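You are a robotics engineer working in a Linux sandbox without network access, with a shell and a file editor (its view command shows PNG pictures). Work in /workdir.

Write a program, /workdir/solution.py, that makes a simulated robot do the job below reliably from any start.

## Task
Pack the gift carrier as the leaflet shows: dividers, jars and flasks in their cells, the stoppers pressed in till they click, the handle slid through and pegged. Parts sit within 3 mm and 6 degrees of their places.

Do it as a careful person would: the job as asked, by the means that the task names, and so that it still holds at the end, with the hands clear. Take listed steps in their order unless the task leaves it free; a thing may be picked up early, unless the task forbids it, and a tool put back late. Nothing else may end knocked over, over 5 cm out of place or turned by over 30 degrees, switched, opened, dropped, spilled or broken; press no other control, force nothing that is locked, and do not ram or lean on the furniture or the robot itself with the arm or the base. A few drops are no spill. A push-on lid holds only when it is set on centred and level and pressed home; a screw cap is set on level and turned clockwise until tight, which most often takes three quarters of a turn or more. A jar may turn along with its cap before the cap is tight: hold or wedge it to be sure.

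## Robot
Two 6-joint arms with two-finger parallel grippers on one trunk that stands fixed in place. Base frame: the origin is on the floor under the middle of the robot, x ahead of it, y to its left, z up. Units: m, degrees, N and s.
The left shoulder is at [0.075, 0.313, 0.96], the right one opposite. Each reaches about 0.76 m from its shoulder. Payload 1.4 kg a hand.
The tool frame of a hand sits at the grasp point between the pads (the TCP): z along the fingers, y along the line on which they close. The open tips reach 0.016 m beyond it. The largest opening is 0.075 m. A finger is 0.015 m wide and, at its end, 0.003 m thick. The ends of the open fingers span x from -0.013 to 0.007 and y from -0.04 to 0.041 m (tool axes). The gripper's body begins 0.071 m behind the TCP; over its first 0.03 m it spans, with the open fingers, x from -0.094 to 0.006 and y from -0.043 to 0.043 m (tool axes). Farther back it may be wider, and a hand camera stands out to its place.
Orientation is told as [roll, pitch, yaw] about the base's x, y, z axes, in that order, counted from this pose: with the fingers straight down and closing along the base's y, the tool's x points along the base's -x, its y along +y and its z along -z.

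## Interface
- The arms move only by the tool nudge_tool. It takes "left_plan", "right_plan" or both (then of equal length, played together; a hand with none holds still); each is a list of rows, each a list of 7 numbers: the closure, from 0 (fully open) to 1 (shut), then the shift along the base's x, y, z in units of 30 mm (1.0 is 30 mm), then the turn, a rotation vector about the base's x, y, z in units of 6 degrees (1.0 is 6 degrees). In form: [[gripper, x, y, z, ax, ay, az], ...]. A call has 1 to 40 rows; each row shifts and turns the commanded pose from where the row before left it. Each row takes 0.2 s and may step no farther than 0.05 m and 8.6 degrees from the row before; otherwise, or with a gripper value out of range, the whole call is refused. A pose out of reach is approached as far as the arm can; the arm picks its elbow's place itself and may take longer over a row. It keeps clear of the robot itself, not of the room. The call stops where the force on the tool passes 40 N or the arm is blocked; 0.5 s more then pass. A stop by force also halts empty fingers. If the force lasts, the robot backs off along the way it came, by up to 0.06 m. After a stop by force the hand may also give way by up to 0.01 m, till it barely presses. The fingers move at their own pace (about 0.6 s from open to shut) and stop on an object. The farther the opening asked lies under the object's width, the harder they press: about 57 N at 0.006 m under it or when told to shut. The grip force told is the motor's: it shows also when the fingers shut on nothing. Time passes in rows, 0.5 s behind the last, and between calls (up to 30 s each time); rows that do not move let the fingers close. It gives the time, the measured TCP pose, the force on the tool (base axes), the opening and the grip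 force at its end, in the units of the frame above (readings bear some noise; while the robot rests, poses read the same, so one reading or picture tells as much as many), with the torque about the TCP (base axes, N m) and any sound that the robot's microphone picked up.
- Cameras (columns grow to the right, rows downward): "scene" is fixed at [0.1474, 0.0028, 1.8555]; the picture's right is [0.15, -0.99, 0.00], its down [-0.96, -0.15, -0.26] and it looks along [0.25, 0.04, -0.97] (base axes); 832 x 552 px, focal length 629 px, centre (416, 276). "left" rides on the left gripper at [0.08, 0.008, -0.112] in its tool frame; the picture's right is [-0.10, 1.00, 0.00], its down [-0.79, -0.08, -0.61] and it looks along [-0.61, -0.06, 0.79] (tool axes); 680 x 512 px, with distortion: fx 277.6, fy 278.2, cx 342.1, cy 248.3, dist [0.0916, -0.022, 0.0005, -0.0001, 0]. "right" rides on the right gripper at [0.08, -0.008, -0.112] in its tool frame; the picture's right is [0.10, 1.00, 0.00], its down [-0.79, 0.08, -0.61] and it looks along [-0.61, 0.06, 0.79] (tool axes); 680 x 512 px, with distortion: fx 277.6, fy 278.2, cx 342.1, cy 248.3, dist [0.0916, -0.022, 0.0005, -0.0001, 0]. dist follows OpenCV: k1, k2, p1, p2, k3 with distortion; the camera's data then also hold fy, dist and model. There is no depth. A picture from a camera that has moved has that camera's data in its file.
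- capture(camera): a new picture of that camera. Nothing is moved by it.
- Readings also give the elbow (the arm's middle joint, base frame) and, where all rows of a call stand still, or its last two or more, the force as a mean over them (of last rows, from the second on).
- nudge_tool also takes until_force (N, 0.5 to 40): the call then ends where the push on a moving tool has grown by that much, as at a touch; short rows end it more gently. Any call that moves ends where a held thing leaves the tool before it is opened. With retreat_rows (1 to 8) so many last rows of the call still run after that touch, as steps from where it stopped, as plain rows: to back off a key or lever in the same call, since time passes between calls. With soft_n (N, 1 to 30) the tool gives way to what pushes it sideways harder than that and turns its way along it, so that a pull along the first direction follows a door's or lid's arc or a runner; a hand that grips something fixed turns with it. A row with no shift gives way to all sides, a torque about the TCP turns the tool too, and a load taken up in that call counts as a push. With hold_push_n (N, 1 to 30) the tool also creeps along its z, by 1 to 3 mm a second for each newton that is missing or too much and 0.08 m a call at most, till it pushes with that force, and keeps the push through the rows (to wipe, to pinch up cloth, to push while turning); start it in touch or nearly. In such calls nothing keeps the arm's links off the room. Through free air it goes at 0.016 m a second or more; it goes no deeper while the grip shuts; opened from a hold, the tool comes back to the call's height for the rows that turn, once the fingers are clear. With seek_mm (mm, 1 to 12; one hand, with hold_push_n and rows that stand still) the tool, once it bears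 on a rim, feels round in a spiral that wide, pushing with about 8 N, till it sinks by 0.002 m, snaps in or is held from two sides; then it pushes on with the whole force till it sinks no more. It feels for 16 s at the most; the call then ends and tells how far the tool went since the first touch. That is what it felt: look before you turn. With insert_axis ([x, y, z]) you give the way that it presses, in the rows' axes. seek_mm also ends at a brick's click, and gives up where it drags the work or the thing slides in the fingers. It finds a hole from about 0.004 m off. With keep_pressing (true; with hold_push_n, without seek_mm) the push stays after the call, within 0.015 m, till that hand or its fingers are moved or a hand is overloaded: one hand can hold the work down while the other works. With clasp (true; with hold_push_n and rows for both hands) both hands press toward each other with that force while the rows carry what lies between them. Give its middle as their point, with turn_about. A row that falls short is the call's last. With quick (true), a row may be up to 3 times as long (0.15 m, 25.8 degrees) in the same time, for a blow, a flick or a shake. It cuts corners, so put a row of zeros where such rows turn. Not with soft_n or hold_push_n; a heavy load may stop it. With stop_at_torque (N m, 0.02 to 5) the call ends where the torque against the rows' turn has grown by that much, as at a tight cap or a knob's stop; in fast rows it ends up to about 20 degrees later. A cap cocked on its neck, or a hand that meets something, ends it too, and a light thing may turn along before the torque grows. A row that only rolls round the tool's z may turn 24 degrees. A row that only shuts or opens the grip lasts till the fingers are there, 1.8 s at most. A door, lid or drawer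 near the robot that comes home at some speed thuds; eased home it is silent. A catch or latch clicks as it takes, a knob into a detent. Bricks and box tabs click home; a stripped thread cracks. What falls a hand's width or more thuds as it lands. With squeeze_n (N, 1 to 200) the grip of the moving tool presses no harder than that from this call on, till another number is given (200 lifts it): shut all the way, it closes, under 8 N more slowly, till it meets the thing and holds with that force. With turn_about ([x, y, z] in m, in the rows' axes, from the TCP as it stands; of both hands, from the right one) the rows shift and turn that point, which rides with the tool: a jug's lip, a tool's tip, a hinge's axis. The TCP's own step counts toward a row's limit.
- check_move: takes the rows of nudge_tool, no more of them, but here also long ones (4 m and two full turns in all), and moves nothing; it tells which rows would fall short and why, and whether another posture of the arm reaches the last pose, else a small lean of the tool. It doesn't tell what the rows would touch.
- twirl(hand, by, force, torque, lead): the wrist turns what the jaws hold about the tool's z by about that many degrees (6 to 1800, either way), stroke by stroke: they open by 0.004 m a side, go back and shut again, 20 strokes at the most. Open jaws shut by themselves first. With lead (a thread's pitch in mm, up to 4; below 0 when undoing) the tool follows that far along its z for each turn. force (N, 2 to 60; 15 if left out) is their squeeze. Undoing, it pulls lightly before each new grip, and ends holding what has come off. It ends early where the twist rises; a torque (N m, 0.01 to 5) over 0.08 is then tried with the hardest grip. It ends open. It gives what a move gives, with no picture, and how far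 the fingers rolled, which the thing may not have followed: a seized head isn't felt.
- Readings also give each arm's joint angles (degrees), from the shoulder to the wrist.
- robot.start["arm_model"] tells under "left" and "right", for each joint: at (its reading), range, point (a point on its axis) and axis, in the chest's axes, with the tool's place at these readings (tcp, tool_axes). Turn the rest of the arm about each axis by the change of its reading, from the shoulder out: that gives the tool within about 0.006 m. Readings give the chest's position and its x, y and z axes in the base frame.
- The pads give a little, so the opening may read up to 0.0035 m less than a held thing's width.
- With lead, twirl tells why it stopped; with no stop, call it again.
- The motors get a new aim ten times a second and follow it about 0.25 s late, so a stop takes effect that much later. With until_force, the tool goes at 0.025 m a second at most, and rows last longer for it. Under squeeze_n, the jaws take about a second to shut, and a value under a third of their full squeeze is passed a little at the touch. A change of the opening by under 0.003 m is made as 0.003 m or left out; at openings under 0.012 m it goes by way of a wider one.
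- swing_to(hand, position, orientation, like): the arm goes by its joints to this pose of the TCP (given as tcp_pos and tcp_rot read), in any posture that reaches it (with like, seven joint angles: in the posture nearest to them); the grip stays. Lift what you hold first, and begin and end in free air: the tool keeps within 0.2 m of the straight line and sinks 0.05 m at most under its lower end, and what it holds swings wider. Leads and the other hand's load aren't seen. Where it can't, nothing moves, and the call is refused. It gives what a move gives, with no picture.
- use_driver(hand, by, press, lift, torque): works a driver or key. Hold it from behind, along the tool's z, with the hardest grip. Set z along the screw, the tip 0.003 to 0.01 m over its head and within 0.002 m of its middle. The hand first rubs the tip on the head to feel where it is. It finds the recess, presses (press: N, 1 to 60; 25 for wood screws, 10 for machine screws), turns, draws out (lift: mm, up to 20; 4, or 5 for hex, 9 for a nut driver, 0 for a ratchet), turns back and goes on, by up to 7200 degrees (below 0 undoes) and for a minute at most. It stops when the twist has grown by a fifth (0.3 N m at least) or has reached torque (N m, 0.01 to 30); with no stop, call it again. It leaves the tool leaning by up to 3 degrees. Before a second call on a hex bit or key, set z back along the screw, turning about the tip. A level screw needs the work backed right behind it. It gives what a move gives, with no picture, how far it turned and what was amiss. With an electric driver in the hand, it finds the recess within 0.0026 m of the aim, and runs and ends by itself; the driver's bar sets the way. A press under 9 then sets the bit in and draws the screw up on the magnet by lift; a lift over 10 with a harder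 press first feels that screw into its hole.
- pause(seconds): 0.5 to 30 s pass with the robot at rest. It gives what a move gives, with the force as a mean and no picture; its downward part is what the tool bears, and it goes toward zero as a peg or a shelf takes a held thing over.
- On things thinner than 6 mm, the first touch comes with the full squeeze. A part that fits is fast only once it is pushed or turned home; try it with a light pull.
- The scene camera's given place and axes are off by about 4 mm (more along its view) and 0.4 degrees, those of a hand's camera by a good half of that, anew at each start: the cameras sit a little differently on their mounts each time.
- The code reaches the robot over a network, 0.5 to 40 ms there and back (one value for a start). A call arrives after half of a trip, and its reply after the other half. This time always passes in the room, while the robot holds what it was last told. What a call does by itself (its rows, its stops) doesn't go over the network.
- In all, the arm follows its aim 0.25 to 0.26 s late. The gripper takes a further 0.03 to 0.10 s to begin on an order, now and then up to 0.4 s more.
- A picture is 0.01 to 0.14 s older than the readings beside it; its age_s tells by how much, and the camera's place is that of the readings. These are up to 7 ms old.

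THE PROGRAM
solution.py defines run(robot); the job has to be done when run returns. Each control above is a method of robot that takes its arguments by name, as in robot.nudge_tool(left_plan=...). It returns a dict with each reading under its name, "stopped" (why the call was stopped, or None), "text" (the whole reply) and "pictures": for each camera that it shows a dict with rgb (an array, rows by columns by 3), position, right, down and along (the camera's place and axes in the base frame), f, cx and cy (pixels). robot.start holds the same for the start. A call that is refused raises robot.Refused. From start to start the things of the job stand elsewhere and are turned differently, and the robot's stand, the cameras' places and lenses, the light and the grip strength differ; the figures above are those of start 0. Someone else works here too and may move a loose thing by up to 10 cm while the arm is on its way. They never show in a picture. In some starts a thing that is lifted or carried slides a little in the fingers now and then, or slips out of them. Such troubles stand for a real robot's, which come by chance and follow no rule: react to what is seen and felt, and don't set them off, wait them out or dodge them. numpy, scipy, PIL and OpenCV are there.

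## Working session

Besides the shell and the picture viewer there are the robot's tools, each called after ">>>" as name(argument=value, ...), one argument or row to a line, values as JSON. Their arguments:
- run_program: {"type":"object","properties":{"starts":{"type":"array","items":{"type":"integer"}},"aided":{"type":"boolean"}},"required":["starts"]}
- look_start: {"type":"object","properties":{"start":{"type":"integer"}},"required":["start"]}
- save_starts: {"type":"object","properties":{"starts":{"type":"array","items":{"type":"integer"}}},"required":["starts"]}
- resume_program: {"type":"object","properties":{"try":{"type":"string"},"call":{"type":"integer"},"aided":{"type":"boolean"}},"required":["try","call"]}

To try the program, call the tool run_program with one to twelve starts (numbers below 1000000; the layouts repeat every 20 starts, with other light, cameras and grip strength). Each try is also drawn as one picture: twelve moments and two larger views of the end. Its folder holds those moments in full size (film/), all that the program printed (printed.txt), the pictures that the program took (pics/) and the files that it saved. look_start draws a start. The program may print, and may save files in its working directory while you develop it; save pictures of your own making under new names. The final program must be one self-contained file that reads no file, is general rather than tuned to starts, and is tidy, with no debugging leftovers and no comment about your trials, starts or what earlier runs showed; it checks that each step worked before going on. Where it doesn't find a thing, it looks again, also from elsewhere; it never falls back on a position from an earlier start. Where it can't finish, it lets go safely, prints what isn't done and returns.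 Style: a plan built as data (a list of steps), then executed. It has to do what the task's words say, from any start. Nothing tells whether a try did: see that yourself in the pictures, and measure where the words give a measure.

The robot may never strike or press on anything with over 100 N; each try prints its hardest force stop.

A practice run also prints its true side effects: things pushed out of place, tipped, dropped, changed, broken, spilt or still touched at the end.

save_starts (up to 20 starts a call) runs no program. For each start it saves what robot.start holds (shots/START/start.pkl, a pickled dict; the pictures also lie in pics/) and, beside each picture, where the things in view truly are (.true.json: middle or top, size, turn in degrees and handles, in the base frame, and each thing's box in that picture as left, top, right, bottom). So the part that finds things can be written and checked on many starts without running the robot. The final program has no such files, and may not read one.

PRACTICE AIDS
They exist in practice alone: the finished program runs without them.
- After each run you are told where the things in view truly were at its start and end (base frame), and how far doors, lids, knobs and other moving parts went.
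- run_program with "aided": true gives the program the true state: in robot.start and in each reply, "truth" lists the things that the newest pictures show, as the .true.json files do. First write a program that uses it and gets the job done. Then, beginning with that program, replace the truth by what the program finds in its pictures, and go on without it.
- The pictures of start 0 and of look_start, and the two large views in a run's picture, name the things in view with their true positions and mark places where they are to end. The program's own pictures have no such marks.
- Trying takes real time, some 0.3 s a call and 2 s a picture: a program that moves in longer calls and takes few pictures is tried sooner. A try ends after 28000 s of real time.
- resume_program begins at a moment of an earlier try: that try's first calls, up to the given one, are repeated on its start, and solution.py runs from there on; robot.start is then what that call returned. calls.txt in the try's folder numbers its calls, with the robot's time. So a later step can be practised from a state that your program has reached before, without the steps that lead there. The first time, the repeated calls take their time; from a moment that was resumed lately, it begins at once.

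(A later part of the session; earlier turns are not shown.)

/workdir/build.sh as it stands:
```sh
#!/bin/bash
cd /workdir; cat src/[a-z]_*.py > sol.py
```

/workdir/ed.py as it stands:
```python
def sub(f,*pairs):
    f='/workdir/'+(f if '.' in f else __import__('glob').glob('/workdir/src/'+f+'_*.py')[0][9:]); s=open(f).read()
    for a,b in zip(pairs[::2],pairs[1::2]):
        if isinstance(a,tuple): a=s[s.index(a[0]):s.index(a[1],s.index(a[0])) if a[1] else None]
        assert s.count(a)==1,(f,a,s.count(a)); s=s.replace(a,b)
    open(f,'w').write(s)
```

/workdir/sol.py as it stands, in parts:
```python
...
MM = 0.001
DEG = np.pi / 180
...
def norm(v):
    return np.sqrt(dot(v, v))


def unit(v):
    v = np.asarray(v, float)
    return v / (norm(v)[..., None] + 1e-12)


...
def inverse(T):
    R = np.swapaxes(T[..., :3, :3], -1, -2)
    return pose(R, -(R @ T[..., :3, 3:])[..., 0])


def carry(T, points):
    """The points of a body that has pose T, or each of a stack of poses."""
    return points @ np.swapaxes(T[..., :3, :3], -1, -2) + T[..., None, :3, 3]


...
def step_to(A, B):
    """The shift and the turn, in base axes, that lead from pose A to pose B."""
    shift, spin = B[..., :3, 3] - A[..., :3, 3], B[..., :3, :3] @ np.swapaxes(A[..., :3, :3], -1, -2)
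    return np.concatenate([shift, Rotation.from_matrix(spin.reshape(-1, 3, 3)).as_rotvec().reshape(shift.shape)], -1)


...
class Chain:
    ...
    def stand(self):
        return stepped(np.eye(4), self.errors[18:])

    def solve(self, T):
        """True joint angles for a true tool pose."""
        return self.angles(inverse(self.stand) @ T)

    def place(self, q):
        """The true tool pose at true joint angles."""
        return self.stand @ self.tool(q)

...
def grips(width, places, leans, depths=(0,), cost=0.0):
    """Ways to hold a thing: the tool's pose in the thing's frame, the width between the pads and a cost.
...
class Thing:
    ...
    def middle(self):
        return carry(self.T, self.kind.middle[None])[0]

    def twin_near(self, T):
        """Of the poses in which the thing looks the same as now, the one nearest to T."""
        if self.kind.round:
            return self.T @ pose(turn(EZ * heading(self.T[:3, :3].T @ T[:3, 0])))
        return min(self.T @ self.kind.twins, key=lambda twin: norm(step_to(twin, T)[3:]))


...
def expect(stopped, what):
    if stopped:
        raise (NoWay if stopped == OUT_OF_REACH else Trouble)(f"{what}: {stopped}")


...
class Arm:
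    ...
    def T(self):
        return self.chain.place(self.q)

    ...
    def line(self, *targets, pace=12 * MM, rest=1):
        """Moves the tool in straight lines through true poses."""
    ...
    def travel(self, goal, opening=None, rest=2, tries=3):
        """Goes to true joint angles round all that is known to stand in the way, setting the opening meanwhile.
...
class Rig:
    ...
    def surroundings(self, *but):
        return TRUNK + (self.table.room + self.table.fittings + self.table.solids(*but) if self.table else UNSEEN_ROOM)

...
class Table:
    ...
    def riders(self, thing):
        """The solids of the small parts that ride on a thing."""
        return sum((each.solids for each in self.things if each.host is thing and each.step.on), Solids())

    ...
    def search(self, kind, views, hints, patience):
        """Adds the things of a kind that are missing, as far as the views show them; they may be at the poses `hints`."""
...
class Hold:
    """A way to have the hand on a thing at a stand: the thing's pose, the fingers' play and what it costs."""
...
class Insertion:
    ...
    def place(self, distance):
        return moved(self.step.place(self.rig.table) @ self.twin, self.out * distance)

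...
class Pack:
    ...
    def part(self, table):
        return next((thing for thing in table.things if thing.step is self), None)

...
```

View /workdir/runs/039_start51/film.png

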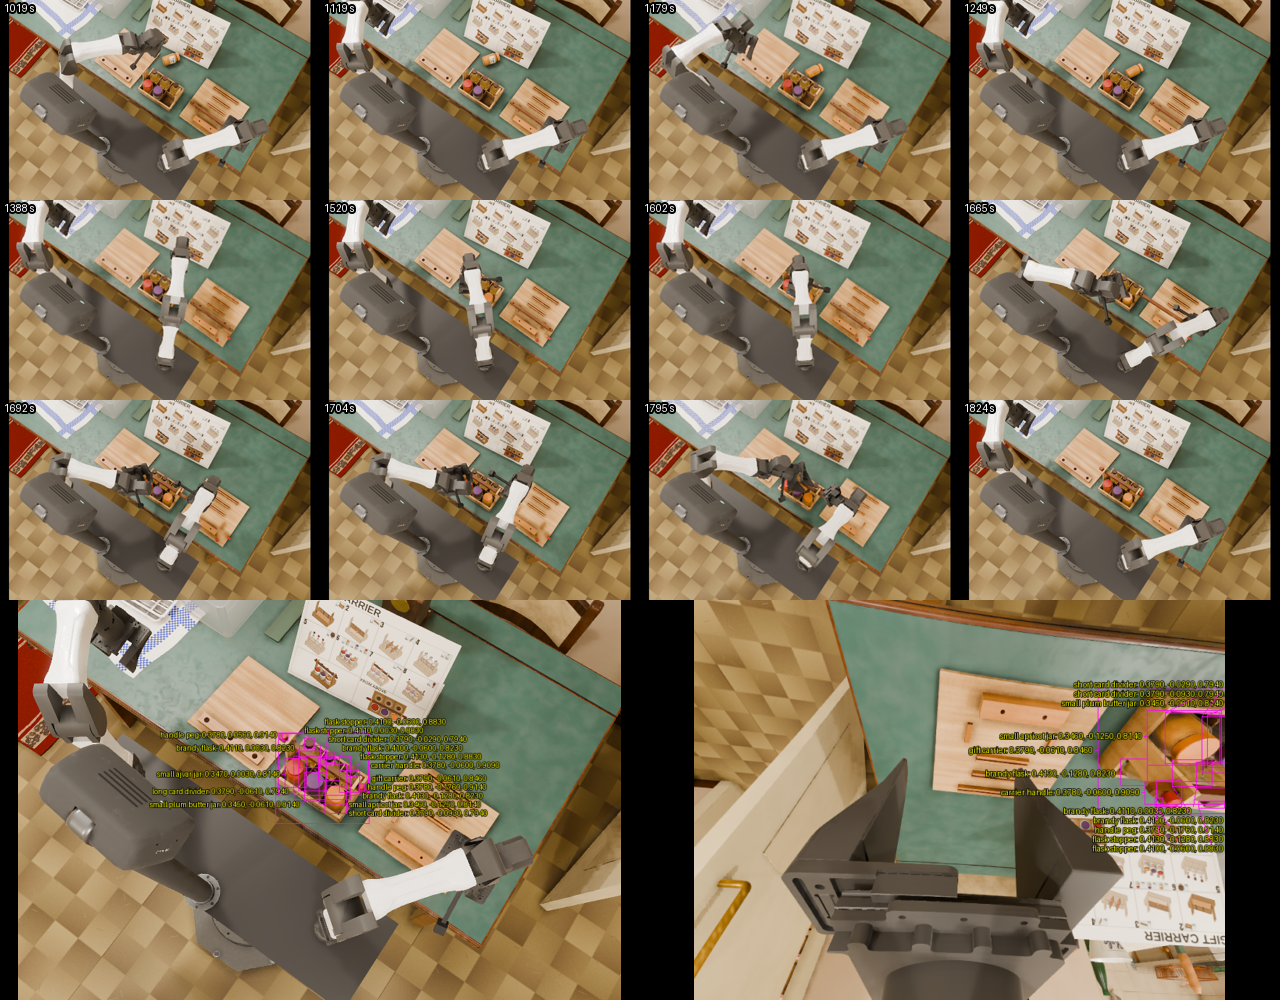

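```bash
cd /workdir && cat src/e_parts.py
```

```text
# ---------------------------------------------------------------- the things of the job
# Each has its origin in the middle of its underside as it stands in the carrier, and x along its length.

def carrier_shape():
    solids = [box((-104, 104), (-71.5, 71.5), (0, 5))]
    edges = [prism(oblong((-96.3, 96.3), (-63.7, 63.7)), 2, (5, 5), hollow=True, sides=False)[4:]]
    for s in (1, -1):
        end, side = (s * 104.2, s * 96.3), (s * 71.5, s * 63.7)
        solids += [box((-104, 104), side, (0, 49.2)), box(end, (-71.5, 71.5), (0, 49.2)), box(end, (-20, 20), (0, 140.3)),
                   box(end, (-20, 20), (159.7, 172)), box(end, (7.8, 20), (140, 160)), box(end, (-20, -7.8), (140, 160))]
        edges += [prism(oblong((-104.2, 104.2), (0, 49.2)), 1, side),
                  prism(mirrored([(63.7, 0), (63.7, 49.2), (20, 49.2), (20, 172.1)]), 0, end),
                  prism(oblong((-7.8, 7.8), (140.3, 159.7)), 0, end, hollow=True)]
    return Shape(solids, edges, spacing=5)


def divider_shape(half_outline):
    length = max(x for x, _ in half_outline)
    return Shape([box((-length, length), (-1.5, 1.5), (0, 56))], [prism(mirrored(half_outline), 1, (-1.5, 1.5))], spacing=4)


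def handle_shape():
    edges = [block((-128, 128), (-7, 7), (0, 18)), hole(3.6, -116, 0, 18), hole(3.6, 116, 0, 18)]
    for s in (1, -1):
        edges.append(prism(oblong((-4, 4), (3, 15)), 0, (s * 134, s * 134), sides=False)[(4 if s > 0 else 0):][:4])
        edges.append([[(s * 128, y * 7, 9 + z * 9), (s * 134, y * 4, 9 + z * 6), (s, 2 * y, 0), (s, 0, 2 * z)]
                      for y in (1, -1) for z in (1, -1)])
    return Shape([box((-128, 128), (-7, 7), (0, 18)), box((-134, 134), (-4, 4), (3, 15))], edges, spacing=4)


def board_shape(width, depth, fittings, holes):
    blocks = [((-width / 2, width / 2), (-depth / 2, depth / 2), (-10, -0.5))] + fittings
    return Shape([box(*b) for b in blocks], [block(*b) for b in blocks] + [hole(*h) for h in holes], spacing=8)


CARRIER = carrier_shape()
LONG_DIVIDER = divider_shape([(90.5, 0), (95.5, 5), (95.5, 56), (36.5, 56), (34.4, 51), (34.4, 28),
                              (30.6, 28), (30.6, 51), (28.5, 56)])
SHORT_DIVIDER = divider_shape([(1.9, 28), (1.9, 5), (4, 0), (58, 0), (63, 5), (63, 53.5), (60.5, 56)])
HANDLE = handle_shape()
JAR = Shape([drum(28, 0, 74), drum(23, 74, 96)], rims=[(22.9, 95.7, 1), (22.9, 83, -1), (24, 3, -1)],
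            flanks=[((22.9, 83), (22.9, 95)), ((25.5, 5), (25.5, 66)), ((25.5, 69), (20.9, 77)), ((27.9, 8), (27.9, 66))],
            opaque=[drum(24.8, 4, 68), drum(19.5, 68, 83), drum(22.6, 83.3, 95.4)])
FLASK, STOPPERED_FLASK = (
    Shape([drum(28, 0, 58), drum(23, 58, 68), drum(17.5, 68, 78), drum(12.3, 78, 115)],
          rims=[(12.9, 75.6, 1), (24, 2, -1), *rims],
          flanks=[((24.6, 5), (24.6, 52)), ((23.5, 55), (13, 75)), ((27.9, 8), (27.9, 54)), ((26.2, 58), (14.1, 79)),
                  ((11.8, 84), (12.5, 112)), *flanks],
          opaque=[drum(24, 3, 53), drum(18, 53, 64), drum(12, 64, 75), *opaque])
    for rims, flanks, opaque in (([(12, 115, 1)], [((8.1, 101), (8.1, 113))], []),
                                 ([(12.3, 130.1, 1), (12.2, 117, -1)] * 3, [((12.3, 117.5), (12.3, 130))] * 3, [drum(12.3, 117, 130.2)])))
STOPPER = Shape([drum(12.3, 13, 27), drum(7.3, 0, 13)], rims=[(12.3, 26.2, 1), (12.2, 13.1, -1), (6.7, 0.3, -1)],
                flanks=[((12.3, 13.5), (12.3, 26)), ((7.3, 2), (7.3, 13))], spacing=2,
                opaque=[drum(12.3, 13, 26.3), drum(7, 0, 13)])
PEG = Shape([drum(6.9, 24, 40), drum(3, 0, 24)], rims=[(6.8, 39.6, 1), (6.5, 24.2, -1), (1.8, 0.3, -1)],
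            flanks=[((6.9, 25), (6.9, 39)), ((3.05, 5), (3.05, 24)), ((2, 0.5), (3.05, 4.5))], spacing=1.5,
            opaque=[drum(6.9, 24, 40), drum(3, 4, 24)])
GLASS_BOARD = board_shape(270, 270, [((-110, 110), (-115, -85), (0, 13.7))], [(8.1, x, -100, 13.7) for x in (-88, 0, 88)])
CARD_BOARD = board_shape(
    280, 270,
    [((-x, x), (y + s * 2.2, y + s * 7.8), (0, 11.7)) for x, y in ((80, 110), (55, 60), (55, 12)) for s in (1, -1)]
    + [((x - 5, x + 5), (-60, -20), (0, 8)) for x in (-80, 80)] + [((-70, 70), (-115, -85), (0, 26))],
    [(3.6, x, -100, 26) for x in (-35, 35)])


def resting(height=0.0, tilt=0.0, roll=0.0):
    """The pose of a thing at rest, seen from the ground under it; in millimetres and degrees."""
    return pose(turn(EY * tilt * DEG) @ turn(EX * roll * DEG), EZ * height * MM)


def grips(width, places, leans, depths=(0,), cost=0.0):
    """Ways to hold a thing: the tool's pose in the thing's frame, the width between the pads and a cost.

    The pads close along the thing's y on one of the `places`, which lies `depths` millimetres beyond the tool's
    origin, and the fingers lean by one of the `leans` from pointing down. Later depths cost more.
    """
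    return [(pose(turn(EY * lean * DEG) @ DOWN, np.array(place) * MM) @ pose(p=np.array([-0.5, 0, -depth]) * MM),
             width * MM, cost + 0.3 * rank)
            for place in places for lean in leans for rank, depth in enumerate(depths)]


class Kind:
    """A sort of thing, with its poses at rest and the ways to hold it.

    `mark` is the part of it that has the colour `tint`: a hue in degrees, then a lightness and perhaps a saturation in
    relation to the boards, each followed by its spread. A match of its outline is beyond doubt from the score `sure` on.
    """

    def __init__(self, name, shape, tint, rests, holds, mark=None, sure=0.58, filled=False):
        self.name, self.shape, self.tint, self.rests, self.filled = name, shape, tint, rests, filled
        self.mark, self.sure = mark or shape.solids, sure
        self.patch = Solids(self.mark.poses, 0.7 * self.mark.halves, self.mark.round).skins(6 * MM)[0]
        self.round = bool(shape.solids.round.all())
        self.skin = np.concatenate(shape.solids.skins(9 * MM))
        self.middle = (self.skin.min(axis=0) + self.skin.max(axis=0)) / 2
        self.radius = norm(self.skin - self.middle).max()
        self.centre, self.probes = self.mark.poses[0, :3, 3], self.skin[::len(self.skin) // 14]
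        self.core = self.middle + 0.7 * (self.skin - self.middle)
        spins = turn(np.arange(0, 360, 12 if self.round else 180)[:, None] * EZ * DEG)
        if shape is HANDLE:
            spins = np.r_[spins, spins @ turn(np.pi * EX)]
        self.twins = pose(spins, self.middle - spins @ self.middle if shape is HANDLE else np.zeros(3))
        self.stopovers = rests[:2 if filled else 1] + [resting(12.3, 90), resting(20.8, 110)] * (shape is STOPPER)
        self.grips, self.widths, self.costs = (np.array(column) for column in zip(*holds))

    def tint_at(self, T):
        """Some colours look different once the thing has fallen over."""
        return FALLEN_TINTS.get(self.tint, self.tint) if abs(T[2, 2]) < 0.7 else self.tint

    def put_at(self, rest, place, yaw):
        """The pose in one of the rests with the mark over a place on the ground."""
        return pose(turn(yaw * EZ), place) @ moved(rest, -carry(rest, self.centre[None])[0] * [1, 1, 0])


def end_to_end(length, offsets=(0,), depths=(10, 12.5), leans=(0,)):
    """Ways to hold a low thing by its top and its underside, at some offsets along its x."""
    across = pose(turn(EX * 90 * DEG), EZ * length / 2 * MM)
    return [(across @ grip, *rest) for lean in leans
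            for grip, *rest in grips(length, along(offsets, 0, 0), [lean], np.add(depths, abs(lean) / 10), cost=1)]


def up(*heights):
    return [(0, 0, height) for height in heights]


def along(places, y, z):
    return [(s * x, y, z) for x in places for s in ((1, -1) if x else (1,))]


def jar_kind(name, tint):
    holds = (grips(46, up(90), range(-84, 85, 7), (3, 5, 7)) + grips(56, up(40, 52), range(-133, 134, 14), cost=1))
    return Kind(name, JAR, tint, [resting(), resting(28, 90)], holds, drum(23, 83, 96), 0.48, True)


GREEN, WOOD, CARD, APRICOT = (140, 25, 0.75, 0.6), (70, 9, 0.9, 0.5), (65.5, 3.5, 0.75, 0.15), (59.5, 3.5, 1.11, 0.09)
ANY_TINT = (0, np.inf)
FALLEN_TINTS = {CARD: (67, 2.2, 1.02, 0.15), APRICOT: (62, 4.5, 0.97, 0.17, 1.7, 0.45)}
KINDS = {kind.name: kind for kind in [
    Kind("carrier", CARRIER, WOOD, [resting()], grips(7.8, along((0, 65), -67.6, 46), range(-20, 21, 10)),
         box((-104, 104), (-71.5, 71.5), (0, 20))),
    Kind("long divider", LONG_DIVIDER, CARD, [resting(), resting(1.5, roll=90)],
         grips(3, along((0, 12, 50), 0, 47), range(-42, 43, 7), (3, 7)) + end_to_end(56, (15, 48), (15.5,), range(-36, 37, 12))),
    Kind("short divider", SHORT_DIVIDER, CARD, [resting(), resting(1.5, roll=90)],
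         grips(3, along((18, 28, 38), 0, 47), range(-42, 43, 7), (3, 7)) + end_to_end(56, (15, 42), (15.5,), range(-36, 37, 12))),
    Kind("handle", HANDLE, (58, 3.5, 0.75, 0.2), [resting(), resting(8), resting(7, roll=90), resting(15, roll=90)],
         grips(14, along((118,), 0, 9), range(-56, 57, 7), (5, 8)) + grips(14, along((0, 40), 0, 9), range(-45, 46, 15), (8,))),
    jar_kind("ajvar jar", (42, 6, 0.8, 0.3)),
    jar_kind("plum butter jar", (-22, 20, 0.7, 0.4)),
    jar_kind("apricot jar", APRICOT),
    Kind("flask", FLASK, (76, 10, 0.73, 0.1), [resting(), resting(28, 91)],
         grips(24, up(100), range(-84, 85, 7), (0, 6)) + grips(56, up(36, 48), range(-133, 134, 14), cost=1),
         drum(25, 10, 60), 0.48, True),
    Kind("peg", PEG, (45, 6, 0.73, 0.25), [resting(6.9, 90), resting(), resting(40, 180)],
         grips(13.8, up(32.5), range(-175, 176, 7), (9, 11, 13)) + end_to_end(40)
         + grips(6, up(9, 14), (-105, -90, -75, -60, 60, 75, 90, 105), (11, 13), cost=1), drum(6.9, 24, 40)),
    Kind("stopper", STOPPER, (57, 6, 0.58, 0.22), [resting(), resting(6.5, 67), resting(27, 180), resting(12.3, 90)],
         grips(24.6, up(20.5), range(-175, 176, 7), (9, 11.5)) + end_to_end(27), drum(12.3, 13, 27), 0.55)]}
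CONTENTS = {"short divider": 2, "flask": 3, "peg": 2, "stopper": 3}
BERTHS = {"long divider": [(1, 0, 110, 0)], "short divider": [(1, 0, 60, 0), (1, 0, 12, 0)],
          "stopper": [(0, x, -100, 0.5) for x in (-88, 0, 88)], "peg": [(1, x, -100, 2) for x in (-35, 35)]}


class Thing:
    """A thing on the table. Once packed, it has the `step` that it fulfils and the `host` that it rides on."""

    def __init__(self, kind, T):
        self.kind, self.shape, self.T = kind, kind.shape, T
        self.step = self.host = None
        self.clicked, self.settled, self.refits = False, True, 0
        self.handicap = np.zeros((2, len(kind.grips)))

    @property
    def solids(self):
        return self.kind.shape.solids.at(self.T)

    @property
    def opaque(self):
        return self.kind.shape.opaque.at(self.T)

    @property
    def middle(self):
        return carry(self.T, self.kind.middle[None])[0]

    def twin_near(self, T):
        """Of the poses in which the thing looks the same as now, the one nearest to T."""
        if self.kind.round:
            return self.T @ pose(turn(EZ * heading(self.T[:3, :3].T @ T[:3, 0])))
        return min(self.T @ self.kind.twins, key=lambda twin: norm(step_to(twin, T)[3:]))


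# ---------------------------------------------------------------- the hand

OPEN = 75 * MM
FINGER = np.array([(16, 6, -5, 2.5), (0, 6.7, -20, 4.6), (-13, 7.4, -32, 7), (-35, 8, -53, 15.5),
                   (-47, 8.6, -80, 20.5), (-55, 9, -86, 24), (-72, 10, -86, 24)])


def hand_solids(side):
    """The hand without its fingers: plate, plug, motor, and the camera on its rod."""
    y = 8 * SIDES[side]
    return (box((-94, 10), (-43, 43), (-86, -62)) + box((-94, -72), (-20, 20), (-108, -86)) + drum(29, -200, -86, x=-44)
            + box((-16, 75), (y - 4, y + 4), (-127, -119)) + box((72, 98), (y - 10, y + 10), (-134, -106)))


def finger_solids(opening):
    return sum((box((back, front), (s * opening / 2 / MM, s * (opening / 2 / MM + thick)), (z, ahead))
                for (ahead, *_), (z, front, back, thick) in zip(FINGER, FINGER[1:]) for s in (1, -1)), Solids())


def finger_pieces(opening):
    """Both fingers as convex sets of points; FINGER lists height, front, back and thickness."""
    rings = np.array([[(x, y, z) for x in (front, back) for y in (0, thick)] for z, front, back, thick in FINGER]) * MM
    pieces = [np.concatenate(np.linspace(a, b, 3)) for a, b in zip(rings, rings[1:])]
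    return [(piece + EY * opening / 2) * [1, s, 1] for piece in pieces for s in (1, -1)]


def finger_balls():
    rows = []
    for z in (14, 10, 5, 0, -6, -13, -21, -30, -40, -50, -60):
        front, back, thick = (np.interp(-z, -FINGER[:, 0], FINGER[:, k]) for k in (1, 2, 3))
        count = int((front - back - thick) / max(0.8 * thick, 6)) + 2
        rows += [(x, thick / 2, z, thick / 2) for x in np.linspace(back + thick / 2, front - thick / 2, count)]
    return np.array(rows)


FINGER_BALLS = finger_balls()


def hand_balls(side):
    """Balls that fill the shut hand: middles, radii, and how they move as it opens.

    The farther from the tips, the more they allow for error.
    """
    y = 8 * SIDES[side]
    rows = np.array([*FINGER_BALLS, *FINGER_BALLS * [1, -1, 1, 1],
                     *[(x, s, -74, 13) for x in np.linspace(-83, -1, 6) for s in np.linspace(-32, 32, 5)],
                     *[(x, s, z, 4) for x in (-91, 7) for s in (-40, 40) for z in (-66, -82)],
                     *[(-44, 0, z, 30) for z in range(-100, -190, -20)], (-83, -10, -98, 13), (-83, 10, -98, 13),
                     *[(x, y, -123, 5) for x in range(-8, 75, 11)], (85, y, -120, 15)])
    rows[:, 3] += 0.025 * norm(rows[:, :3] - [0, 0, 16])
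    moving = np.arange(len(rows)) < 2 * len(FINGER_BALLS)
    return rows[:, :3] * MM, rows[:, 3] * MM, np.outer(np.sign(rows[:, 1]) * moving / 2, EY)


def finger_outline(opening):
    """The edges by which a hand's camera sees its own open fingers."""
    corners = np.array([(6.2, 0, 15.35), (6.2, 2.8, 15.35), (7.4, 6.85, -13.1), (8.5, 21.25, -50.6),
                        (-5.4, 0, 15.35), (-28.6, 0, -15.6)]) + EY * opening / 2 / MM
    edges = [[corners[a] * [1, s, 1], corners[b] * [1, s, 1], EX, EX] for a, b in ((0, 1), (1, 2), (2, 3), (4, 5)) for s in (1, -1)]
    return Shape([], [edges], spacing=1.2)
```

```bash
cd /workdir && cat src/f_fit.py && cut -c1-200 runs/039_start51/dev.txt | sed -n 120,150p
```

```text
# ---------------------------------------------------------------- matching outlines

def lab_image(view):
    if "lab" not in view.cache:
        smooth = cv2.GaussianBlur(view.rgb.astype(np.float32) / 255, (0, 0), 0.6)
        view.cache["lab"] = cv2.cvtColor(smooth, cv2.COLOR_RGB2Lab)
    return view.cache["lab"]


def in_sight(view, points, others):
    """Which points the view shows, with the robot and the solids `others` in the way."""
    seen = sample(view.free, np.round(view.project(points))) > 0
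    if seen.any():
        seen[seen] = ~others.hides(points[seen], view.T[:3, 3])
    return seen


def edge_peaks(view, pixels, normals, reach):
    """The five strongest edges across each outline point: their offsets in pixels and strengths from 0 to 1."""
    offsets = np.arange(-reach - 1.5, reach + 1.6, 0.5)
    line = pixels[:, None] + normals[:, None] * offsets[:, None]
    aside = (normals[:, ::-1] * [-1.3, 1.3])[:, None]
    profile = sum(sample(lab_image(view), line + k * aside) for k in (-1, 0, 1)) / 3
    slope = norm(profile[:, 2:] - profile[:, :-2])
    before, middle, after = slope[:, :-2], slope[:, 1:-1], slope[:, 2:]
    peak = (middle > before) & (middle >= after) & (sample(view.free, np.round(line[:, 2:-2])) > 0)
    where = offsets[2:-2] + 0.25 * (before - after) / np.minimum(before - 2 * middle + after, -1e-6) * peak
    strength = peak * middle ** 2 / (middle ** 2 + 2.5 ** 2)
    best = np.argsort(-strength, axis=1)[:, :5]
    return np.take_along_axis(where, best, 1).T, np.take_along_axis(strength, best, 1).T


def outline_terms(shape, T, view, others, reach):
    """How each seen outline point moves across its edge with the pose, and the edges found near it."""
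    points, tangents, seen = shape.outline(carry(inverse(T), view.T[None, :3, 3])[0])
    points, tangents = carry(T, points[seen]), tangents[seen] @ T[:3, :3].T
    seen = in_sight(view, points, others + shape.opaque.at(T))
    seen &= np.abs(dot(unit(points - view.T[:3, 3]), tangents)) < 0.97
    points, tangents = points[seen], tangents[seen]
    if not len(points):
        return np.zeros((6, 0)), np.zeros((5, 0)), np.zeros((5, 0))
    pixels = view.project(points)
    normals = unit(view.project(points + 1e-4 * tangents) - pixels)[:, ::-1] * [-1, 1]
    by_shift = np.stack([dot((view.project(points + 1e-5 * axis) - pixels), normals) for axis in np.eye(3)], 1) / 1e-5
    motion = np.c_[by_shift, np.cross(points - T[:3, 3], by_shift)]
    return motion.T, *edge_peaks(view, pixels, normals, reach)


class Match:
    """A pose, the share of its outline that lies on edges, the count of outline points and the pose's covariance."""

    def __init__(self, T, score=0.0, count=0, covariance=np.eye(6)):
        self.T, self.score, self.count, self.covariance = T, score, count, covariance


def freedom(shift, spin, R=np.eye(3)):
    """The ways in which a pose may be off: spreads in millimetres and degrees along and about the axes of R."""
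    spreads = np.r_[np.broadcast_to(shift, 3) * MM, np.broadcast_to(spin, 3) * DEG]
    return (np.kron(np.eye(2), R) * spreads)[:, spreads > 0]


def fit(shape, T, views, ways, others=Solids(), reaches=(8, 3), seeds=400):
    """The pose near T at which the shape's outline lies best on the edges in the views."""
    start, total = T, np.zeros(ways.shape[1])
    draw = np.random.default_rng(0)
    for round_, reach in enumerate(reaches):
        terms = [outline_terms(shape, T, view, others, reach) for view in views]
        count = sum(motion.shape[1] for motion, _, _ in terms)
        if count < 8:
            return Match(start)
        motion, where, strength = (np.hstack(part) for part in zip(*terms))
        motion, where, strength = ways.T @ motion, where[:, None], strength[:, None]
        share = min(1, 200 / count)

        def agreement(changes, blur):
            miss = where - changes @ motion
            return miss, strength * np.exp(-0.5 * (miss / blur) ** 2)

        changes = np.zeros((1, len(total)))
        if reach > 3:
            grid = np.arange(-2 * reach, 2 * reach + 1) / 2
            table = (strength * np.exp(-0.5 * ((where - grid[:, None]) / 1.3) ** 2)).max(axis=0)
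            table[[0, -1]] = table.mean()
            drawn = draw.normal(size=(seeds, len(total))) * draw.uniform(0.2, 1.3, (seeds, 1)) / (1 + 2 * round_)
            cells = np.clip(2 * (drawn @ motion + reach) + 0.5, 0, len(grid) - 1).astype(int)
            changes = np.r_[changes, drawn[np.argsort(-table[cells, np.arange(count)].sum(axis=1))[:5]]]
        for blur in (2.0, 1.5, 1.2, 1.0, 1.0) if reach > 3 else (1.2, 1.0, 0.8, 0.8, 0.8):
            miss, weights = agreement(changes, blur)
            pull = np.sum(weights ** 2 * miss, axis=0) / (np.sum(weights ** 2, axis=0) + 1e-12)
            weighted = motion * (share / blur ** 2 * weights.max(axis=0))[:, None]
            H = weighted @ motion.T + np.eye(len(total))
            changes = changes + np.linalg.solve(H, weighted @ pull[..., None] - (total + changes)[..., None])[..., 0]
        scores = agreement(changes, 1.0)[1].max(axis=0).mean(axis=-1)
        best = np.argmax(share * count * scores - 0.5 * dot(total + changes, total + changes))
        total = total + changes[best]
        T = stepped(start, ways @ total)
    return Match(T, scores[best], count, ways @ np.linalg.inv(H[best]) @ ways.T)


1133    opening 45.8 50.3
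1139    fit carrier rl 0.71 n631 d -0.2 -0.7 -0.0 0.0 -0.0 -0.2 
1139    fit apricot jar rl 0.73 n154 d -0.1 -0.1 -1.8 0.1 -0.1 0.0 err 0.4 -1.2 -0.7 tilt 0/1
1144    creep r 2.3/-2 0.4/1 1.1/1 0.8/-0 0.5g1 lead -0.3 1.7 -0.8 F -4.0 -3.7 1.0
1148    fit carrier rl 0.72 n712 d -0.4 0.5 0.0 0.0 -0.0 0.1 
1148    fit apricot jar rl 0.78 n202 d -1.0 0.4 -0.2 -0.8 -0.1 0.0 err -0.0 -1.3 -0.6 tilt 1/0
1149 done 11 t 1632 real 583 mine -0.0 -0.9 -0.2 | true -1.1 -0.5 0.5 tilt 0
1149 STEP 12 the handle at 0 mm fro
1149  pick handle right at 400.3 -363.7 786.8 up 1.00 grip 119.1 0.0 13.9 lean 7 tilt 7 cost 0.3 play 7.5
1153    fit handle rr 0.62 n209 d -0.1 1.3 0.9 0.0 0.0 -0.1 err -0.3 -1.1 -0.5 tilt 1/0
1160    creep r 1.8/1 1.8/2 0.8/0 1.1/0 0.5/-1 0.6/-0 0.8/1 lead 2.2 1.6 -1.4 F -0.6 0.0 2.0
1161    opening 13.4 50.4
1168    fit carrier rls 0.84 n840 d 0.8 -0.3 -0.0 0.0 -0.0 -0.1 
1168    fit handle rls 0.83 n377 d 1.2 0.8 -1.3 -0.6 -1.1 -0.6 err 0.4 -0.2 -0.2 tilt 2/0
1172    creep r 0.9/2 1.4/0 0.3/0 1.0/0 lead -0.4 1.4 1.2 F 4.9 -3.6 -0.4
1175    fit carrier rls 0.84 n820 d 0.1 0.0 -0.0 0.0 -0.0 -0.1 
1175    fit handle rls 0.83 n394 d -0.1 -0.0 -0.4 0.2 -0.4 0.1 err 0.3 0.1 -0.1 tilt 1/2
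1193    creep r 1.0g0 0.6g0 0.7g0 0.8g1 1.4g1 1.3g1 1.4g-0 1.3g0 1.1g1 0.4g1 0.4g0 1.0g0 0.4g0 0.4g1 0.4g-0 0.4g-1 0.3g0 0.4g0 lead 0.2 3.5 1.4 F 1.9 -0.6 0.0
1197    fit carrier rls 0.68 n579 d 0.3 0.3 -0.1 0.0 0.0 -0.5 
1197    fit handle rls 0.87 n299 d -0.6 1.0 -0.1 0.2 0.9 0.3 err -0.5 0.0 0.4 tilt 1/2
1201    creep r 1.0g-1 0.9g-1 1.0g-1 0.9g-2 lead 0.8 1.4 1.8 F -1.2 -0.6 -2.8
1204    fit carrier rls 0.67 n544 d 0.2 -0.1 -0.0 -0.0 0.0 0.1 
1204    fit handle rls 0.86 n312 d -0.2 0.3 0.8 0.2 0.2 0.1 err -0.6 -0.5 0.3 tilt 0/1
1212    creep r 0.5g0 0.8g-1 0.6g-0 0.9g1 0.9g1 1.2g1 0.5g0 1.2g-0 lead 2.2 2.1 1.0 F -4.5 -2.2 -0.7
1215    fit carrier rls 0.65 n522 d -0.5 -0.4 -0.1 0.0 0.0 0.1 
1215    fit handle rls 0.81 n292 d -0.1 0.2 -0.8 -0.3 0.2 0.1 err 0.6 0.4 0.1 tilt 0/0
1220    fit carrier rls 0.79 n565 d -0.1 -0.6 -0.1 -0.0 -0.0 0.4 
1220    fit handle rls 0.84 n295 d -0.3 -0.3 -1.0 -0.0 -0.2 0.2 err 0.8 0.3 0.1 tilt 0/0
1221 done 12 t 1708 real 695 mine -0.3 -0.3 -0.9 | true 0.0 -1.0 -1.0 tilt 0
1221 STEP 13 the peg at -116 mm fro
1221  pick peg right at 321.4 -450.0 778.1 up -0.04 grip -10.5 0.0 40.2 lean -56 tilt 36 cost 1.7 play 7.5
```

```bash
cd /workdir && cat > t70.py <<'E'
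import glob,re,sys,numpy as np,collections
R=collections.defaultdict(list)
for f in sorted(glob.glob('runs/0*/dev.txt')):
    if int(f[5:8])<int(sys.argv[1]): continue
    for l in open(f):
        m=re.search(r'(review|done) (\d+) .*mine (\S+) (\S+) (\S+) \| true (\S+) (\S+) (\S+) tilt',l)
        if m and int(m[2]) in(3,4,5,9,10,11):
            a=np.array([float(x) for x in m.groups()[2:]])
            if np.abs(a).max()<6: R[m[1],int(m[2])].append(a)
for k in sorted(R):
    a=np.array(R[k]); e=a[:,:3]-a[:,3:]; print(k,len(a),'bias',e.mean(0).round(2),'sd',e.std(0).round(2),'true mean',a[:,3:].mean(0).round(2),'sd',a[:,3:].std(0).round(2),'max',np.hypot(a[:,3],a[:,4]).max().round(1),'corr yz %.2f'%np.corrcoef(e[:,1],e[:,2])[0,1])
E
python t70.py 28
```

```text
('done', 3) 34 bias [0.02 0.15 0.07] sd [0.51 0.51 0.23] true mean [ 0.53 -0.23  0.  ] sd [1.05 1.04 0.  ] max 3.1 corr yz 0.09
('done', 4) 34 bias [ 0.2  -0.01 -0.12] sd [0.56 0.57 0.28] true mean [-0.27  0.11  0.  ] sd [1.01 0.93 0.  ] max 4.2 corr yz -0.29
('done', 5) 35 bias [-0.12 -0.05 -0.13] sd [0.64 0.72 0.38] true mean [-0.2   0.27  0.  ] sd [1.47 0.94 0.  ] max 3.6 corr yz -0.11
('done', 9) 29 bias [-0.3  -0.3  -0.76] sd [0.46 0.67 0.18] true mean [0.37 0.43 0.5 ] sd [1.03 1.17 0.  ] max 3.0 corr yz 0.42
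('done', 10) 29 bias [-0.12 -0.6  -0.52] sd [0.66 0.58 0.54] true mean [-0.52  0.53  0.5 ] sd [1.06 1.12 0.  ] max 3.0 corr yz -0.36
('done', 11) 28 bias [ 0.28 -0.22 -0.39] sd [0.55 0.68 0.26] true mean [-1.18 -0.19  0.5 ] sd [1.14 1.17 0.  ] max 4.7 corr yz -0.06
('review', 3) 15 bias [-0.13  0.12 -0.35] sd [0.65 0.44 0.2 ] true mean [1.4  0.29 0.  ] sd [0.94 0.72 0.  ] max 2.7 corr yz -0.31
('review', 4) 15 bias [-0.07  0.05 -0.54] sd [0.44 0.4  0.31] true mean [0.12 0.84 0.  ] sd [0.74 0.95 0.  ] max 2.5 corr yz -0.03
('review', 5) 15 bias [-0.04  0.21 -0.37] sd [0.5  0.62 0.28] true mean [ 0.29 -0.02  0.  ] sd [1.13 0.79 0.  ] max 2.3 corr yz -0.50
('review', 9) 15 bias [ 0.45 -0.18 -0.51] sd [1.04 0.75 0.56] true mean [0.49 0.51 0.5 ] sd [0.64 0.78 0.  ] max 2.2 corr yz 0.14
('review', 10) 15 bias [ 0.39 -0.02 -0.93] sd [0.73 0.72 0.34] true mean [-0.24  0.96  0.5 ] sd [1.04 0.89 0.  ] max 3.0 corr yz -0.25
('review', 11) 14 bias [ 0.22  0.24 -0.54] sd [0.78 0.76 0.51] true mean [-0.86 -0.03  0.5 ] sd [0.85 0.92 0.  ] max 2.5 corr yz -0.16
```

```bash
cd /workdir && cat > e1.py <<'E'
from ed import sub
sub('k','''    def lift(self, T, side):''','''    def has_on_its_way(self, thing):
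        offset = thing.middle - carry(self.T, thing.kind.middle[None])[0]
        return norm(offset - unit(self.way) * np.clip(offset @ unit(self.way), 0, norm(self.way))) < 8 * MM

    def lift(self, T, side):''',
'''    """For each grip: the best way for an arm to have it on a thing at a stand."""
    kind, around, own = thing.kind, rig.surroundings(thing), thing.solids + rig.table.riders(thing)
''','''    """For each grip: the best way for an arm to have it on a thing at a stand. What is on its way in is not turned round."""
    kind, around, own = thing.kind, rig.surroundings(thing), thing.solids + rig.table.riders(thing)
    twins = inverse(thing.twin_near(stand.T)) @ thing.T[None] if thing is arm.held and stand.has_on_its_way(thing) else kind.twins
''','tools = T @ kind.twins @ grips[:, None]','tools = T @ twins @ grips[:, None]','Hold(T @ kind.twins[row.argmin()]','Hold(T @ twins[row.argmin()]')
sub('m','''    arm.travel(arm.chain.solve(stand.lift(hold.T, arm.side) @ hold.T @ inverse(arm.grip)))
''','''    tool = stand.lift(hold.T, arm.side) @ hold.T @ inverse(arm.grip)
    if stand.has_on_its_way(arm.held):
        expect(arm.line(tool, rest=2), f"raising the {arm.held.kind.name}")
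    else:
        arm.travel(arm.chain.solve(tool))
''')
sub('n','''        """How far the part is from its seat; the handle can only be off along its way."""
        miss = self.part(table).middle - carry(self.place(table), self.kind.middle[None])[0]
''','''        """How far the part is from its seat. It cannot lie below that, and the handle can only be off along its way."""
        miss = self.part(table).middle - carry(self.place(table), self.kind.middle[None])[0]
        miss[2] -= np.clip(miss[2], -3 * MM, 0)
''')
E
python e1.py && ./build.sh && echo '{"troubles":8}' > cfg.json && python -c "import sol"
```

```text
(no output)
```

```bash
cd /workdir && cat > e1.py <<'E'
from ed import sub
sub('k','''        return norm(offset - unit(self.way) * np.clip(offset @ unit(self.way), 0, norm(self.way))) < 8 * MM
''','''        aside = offset - unit(self.way) * np.clip(offset @ unit(self.way), 0, norm(self.way))
        return norm(aside) < 8 * MM and norm(step_to(thing.twin_near(self.T), self.T)[3:]) < 15 * DEG
''')
E
python e1.py && ./build.sh && python -c "import sol"
```

```text
(no output)
```

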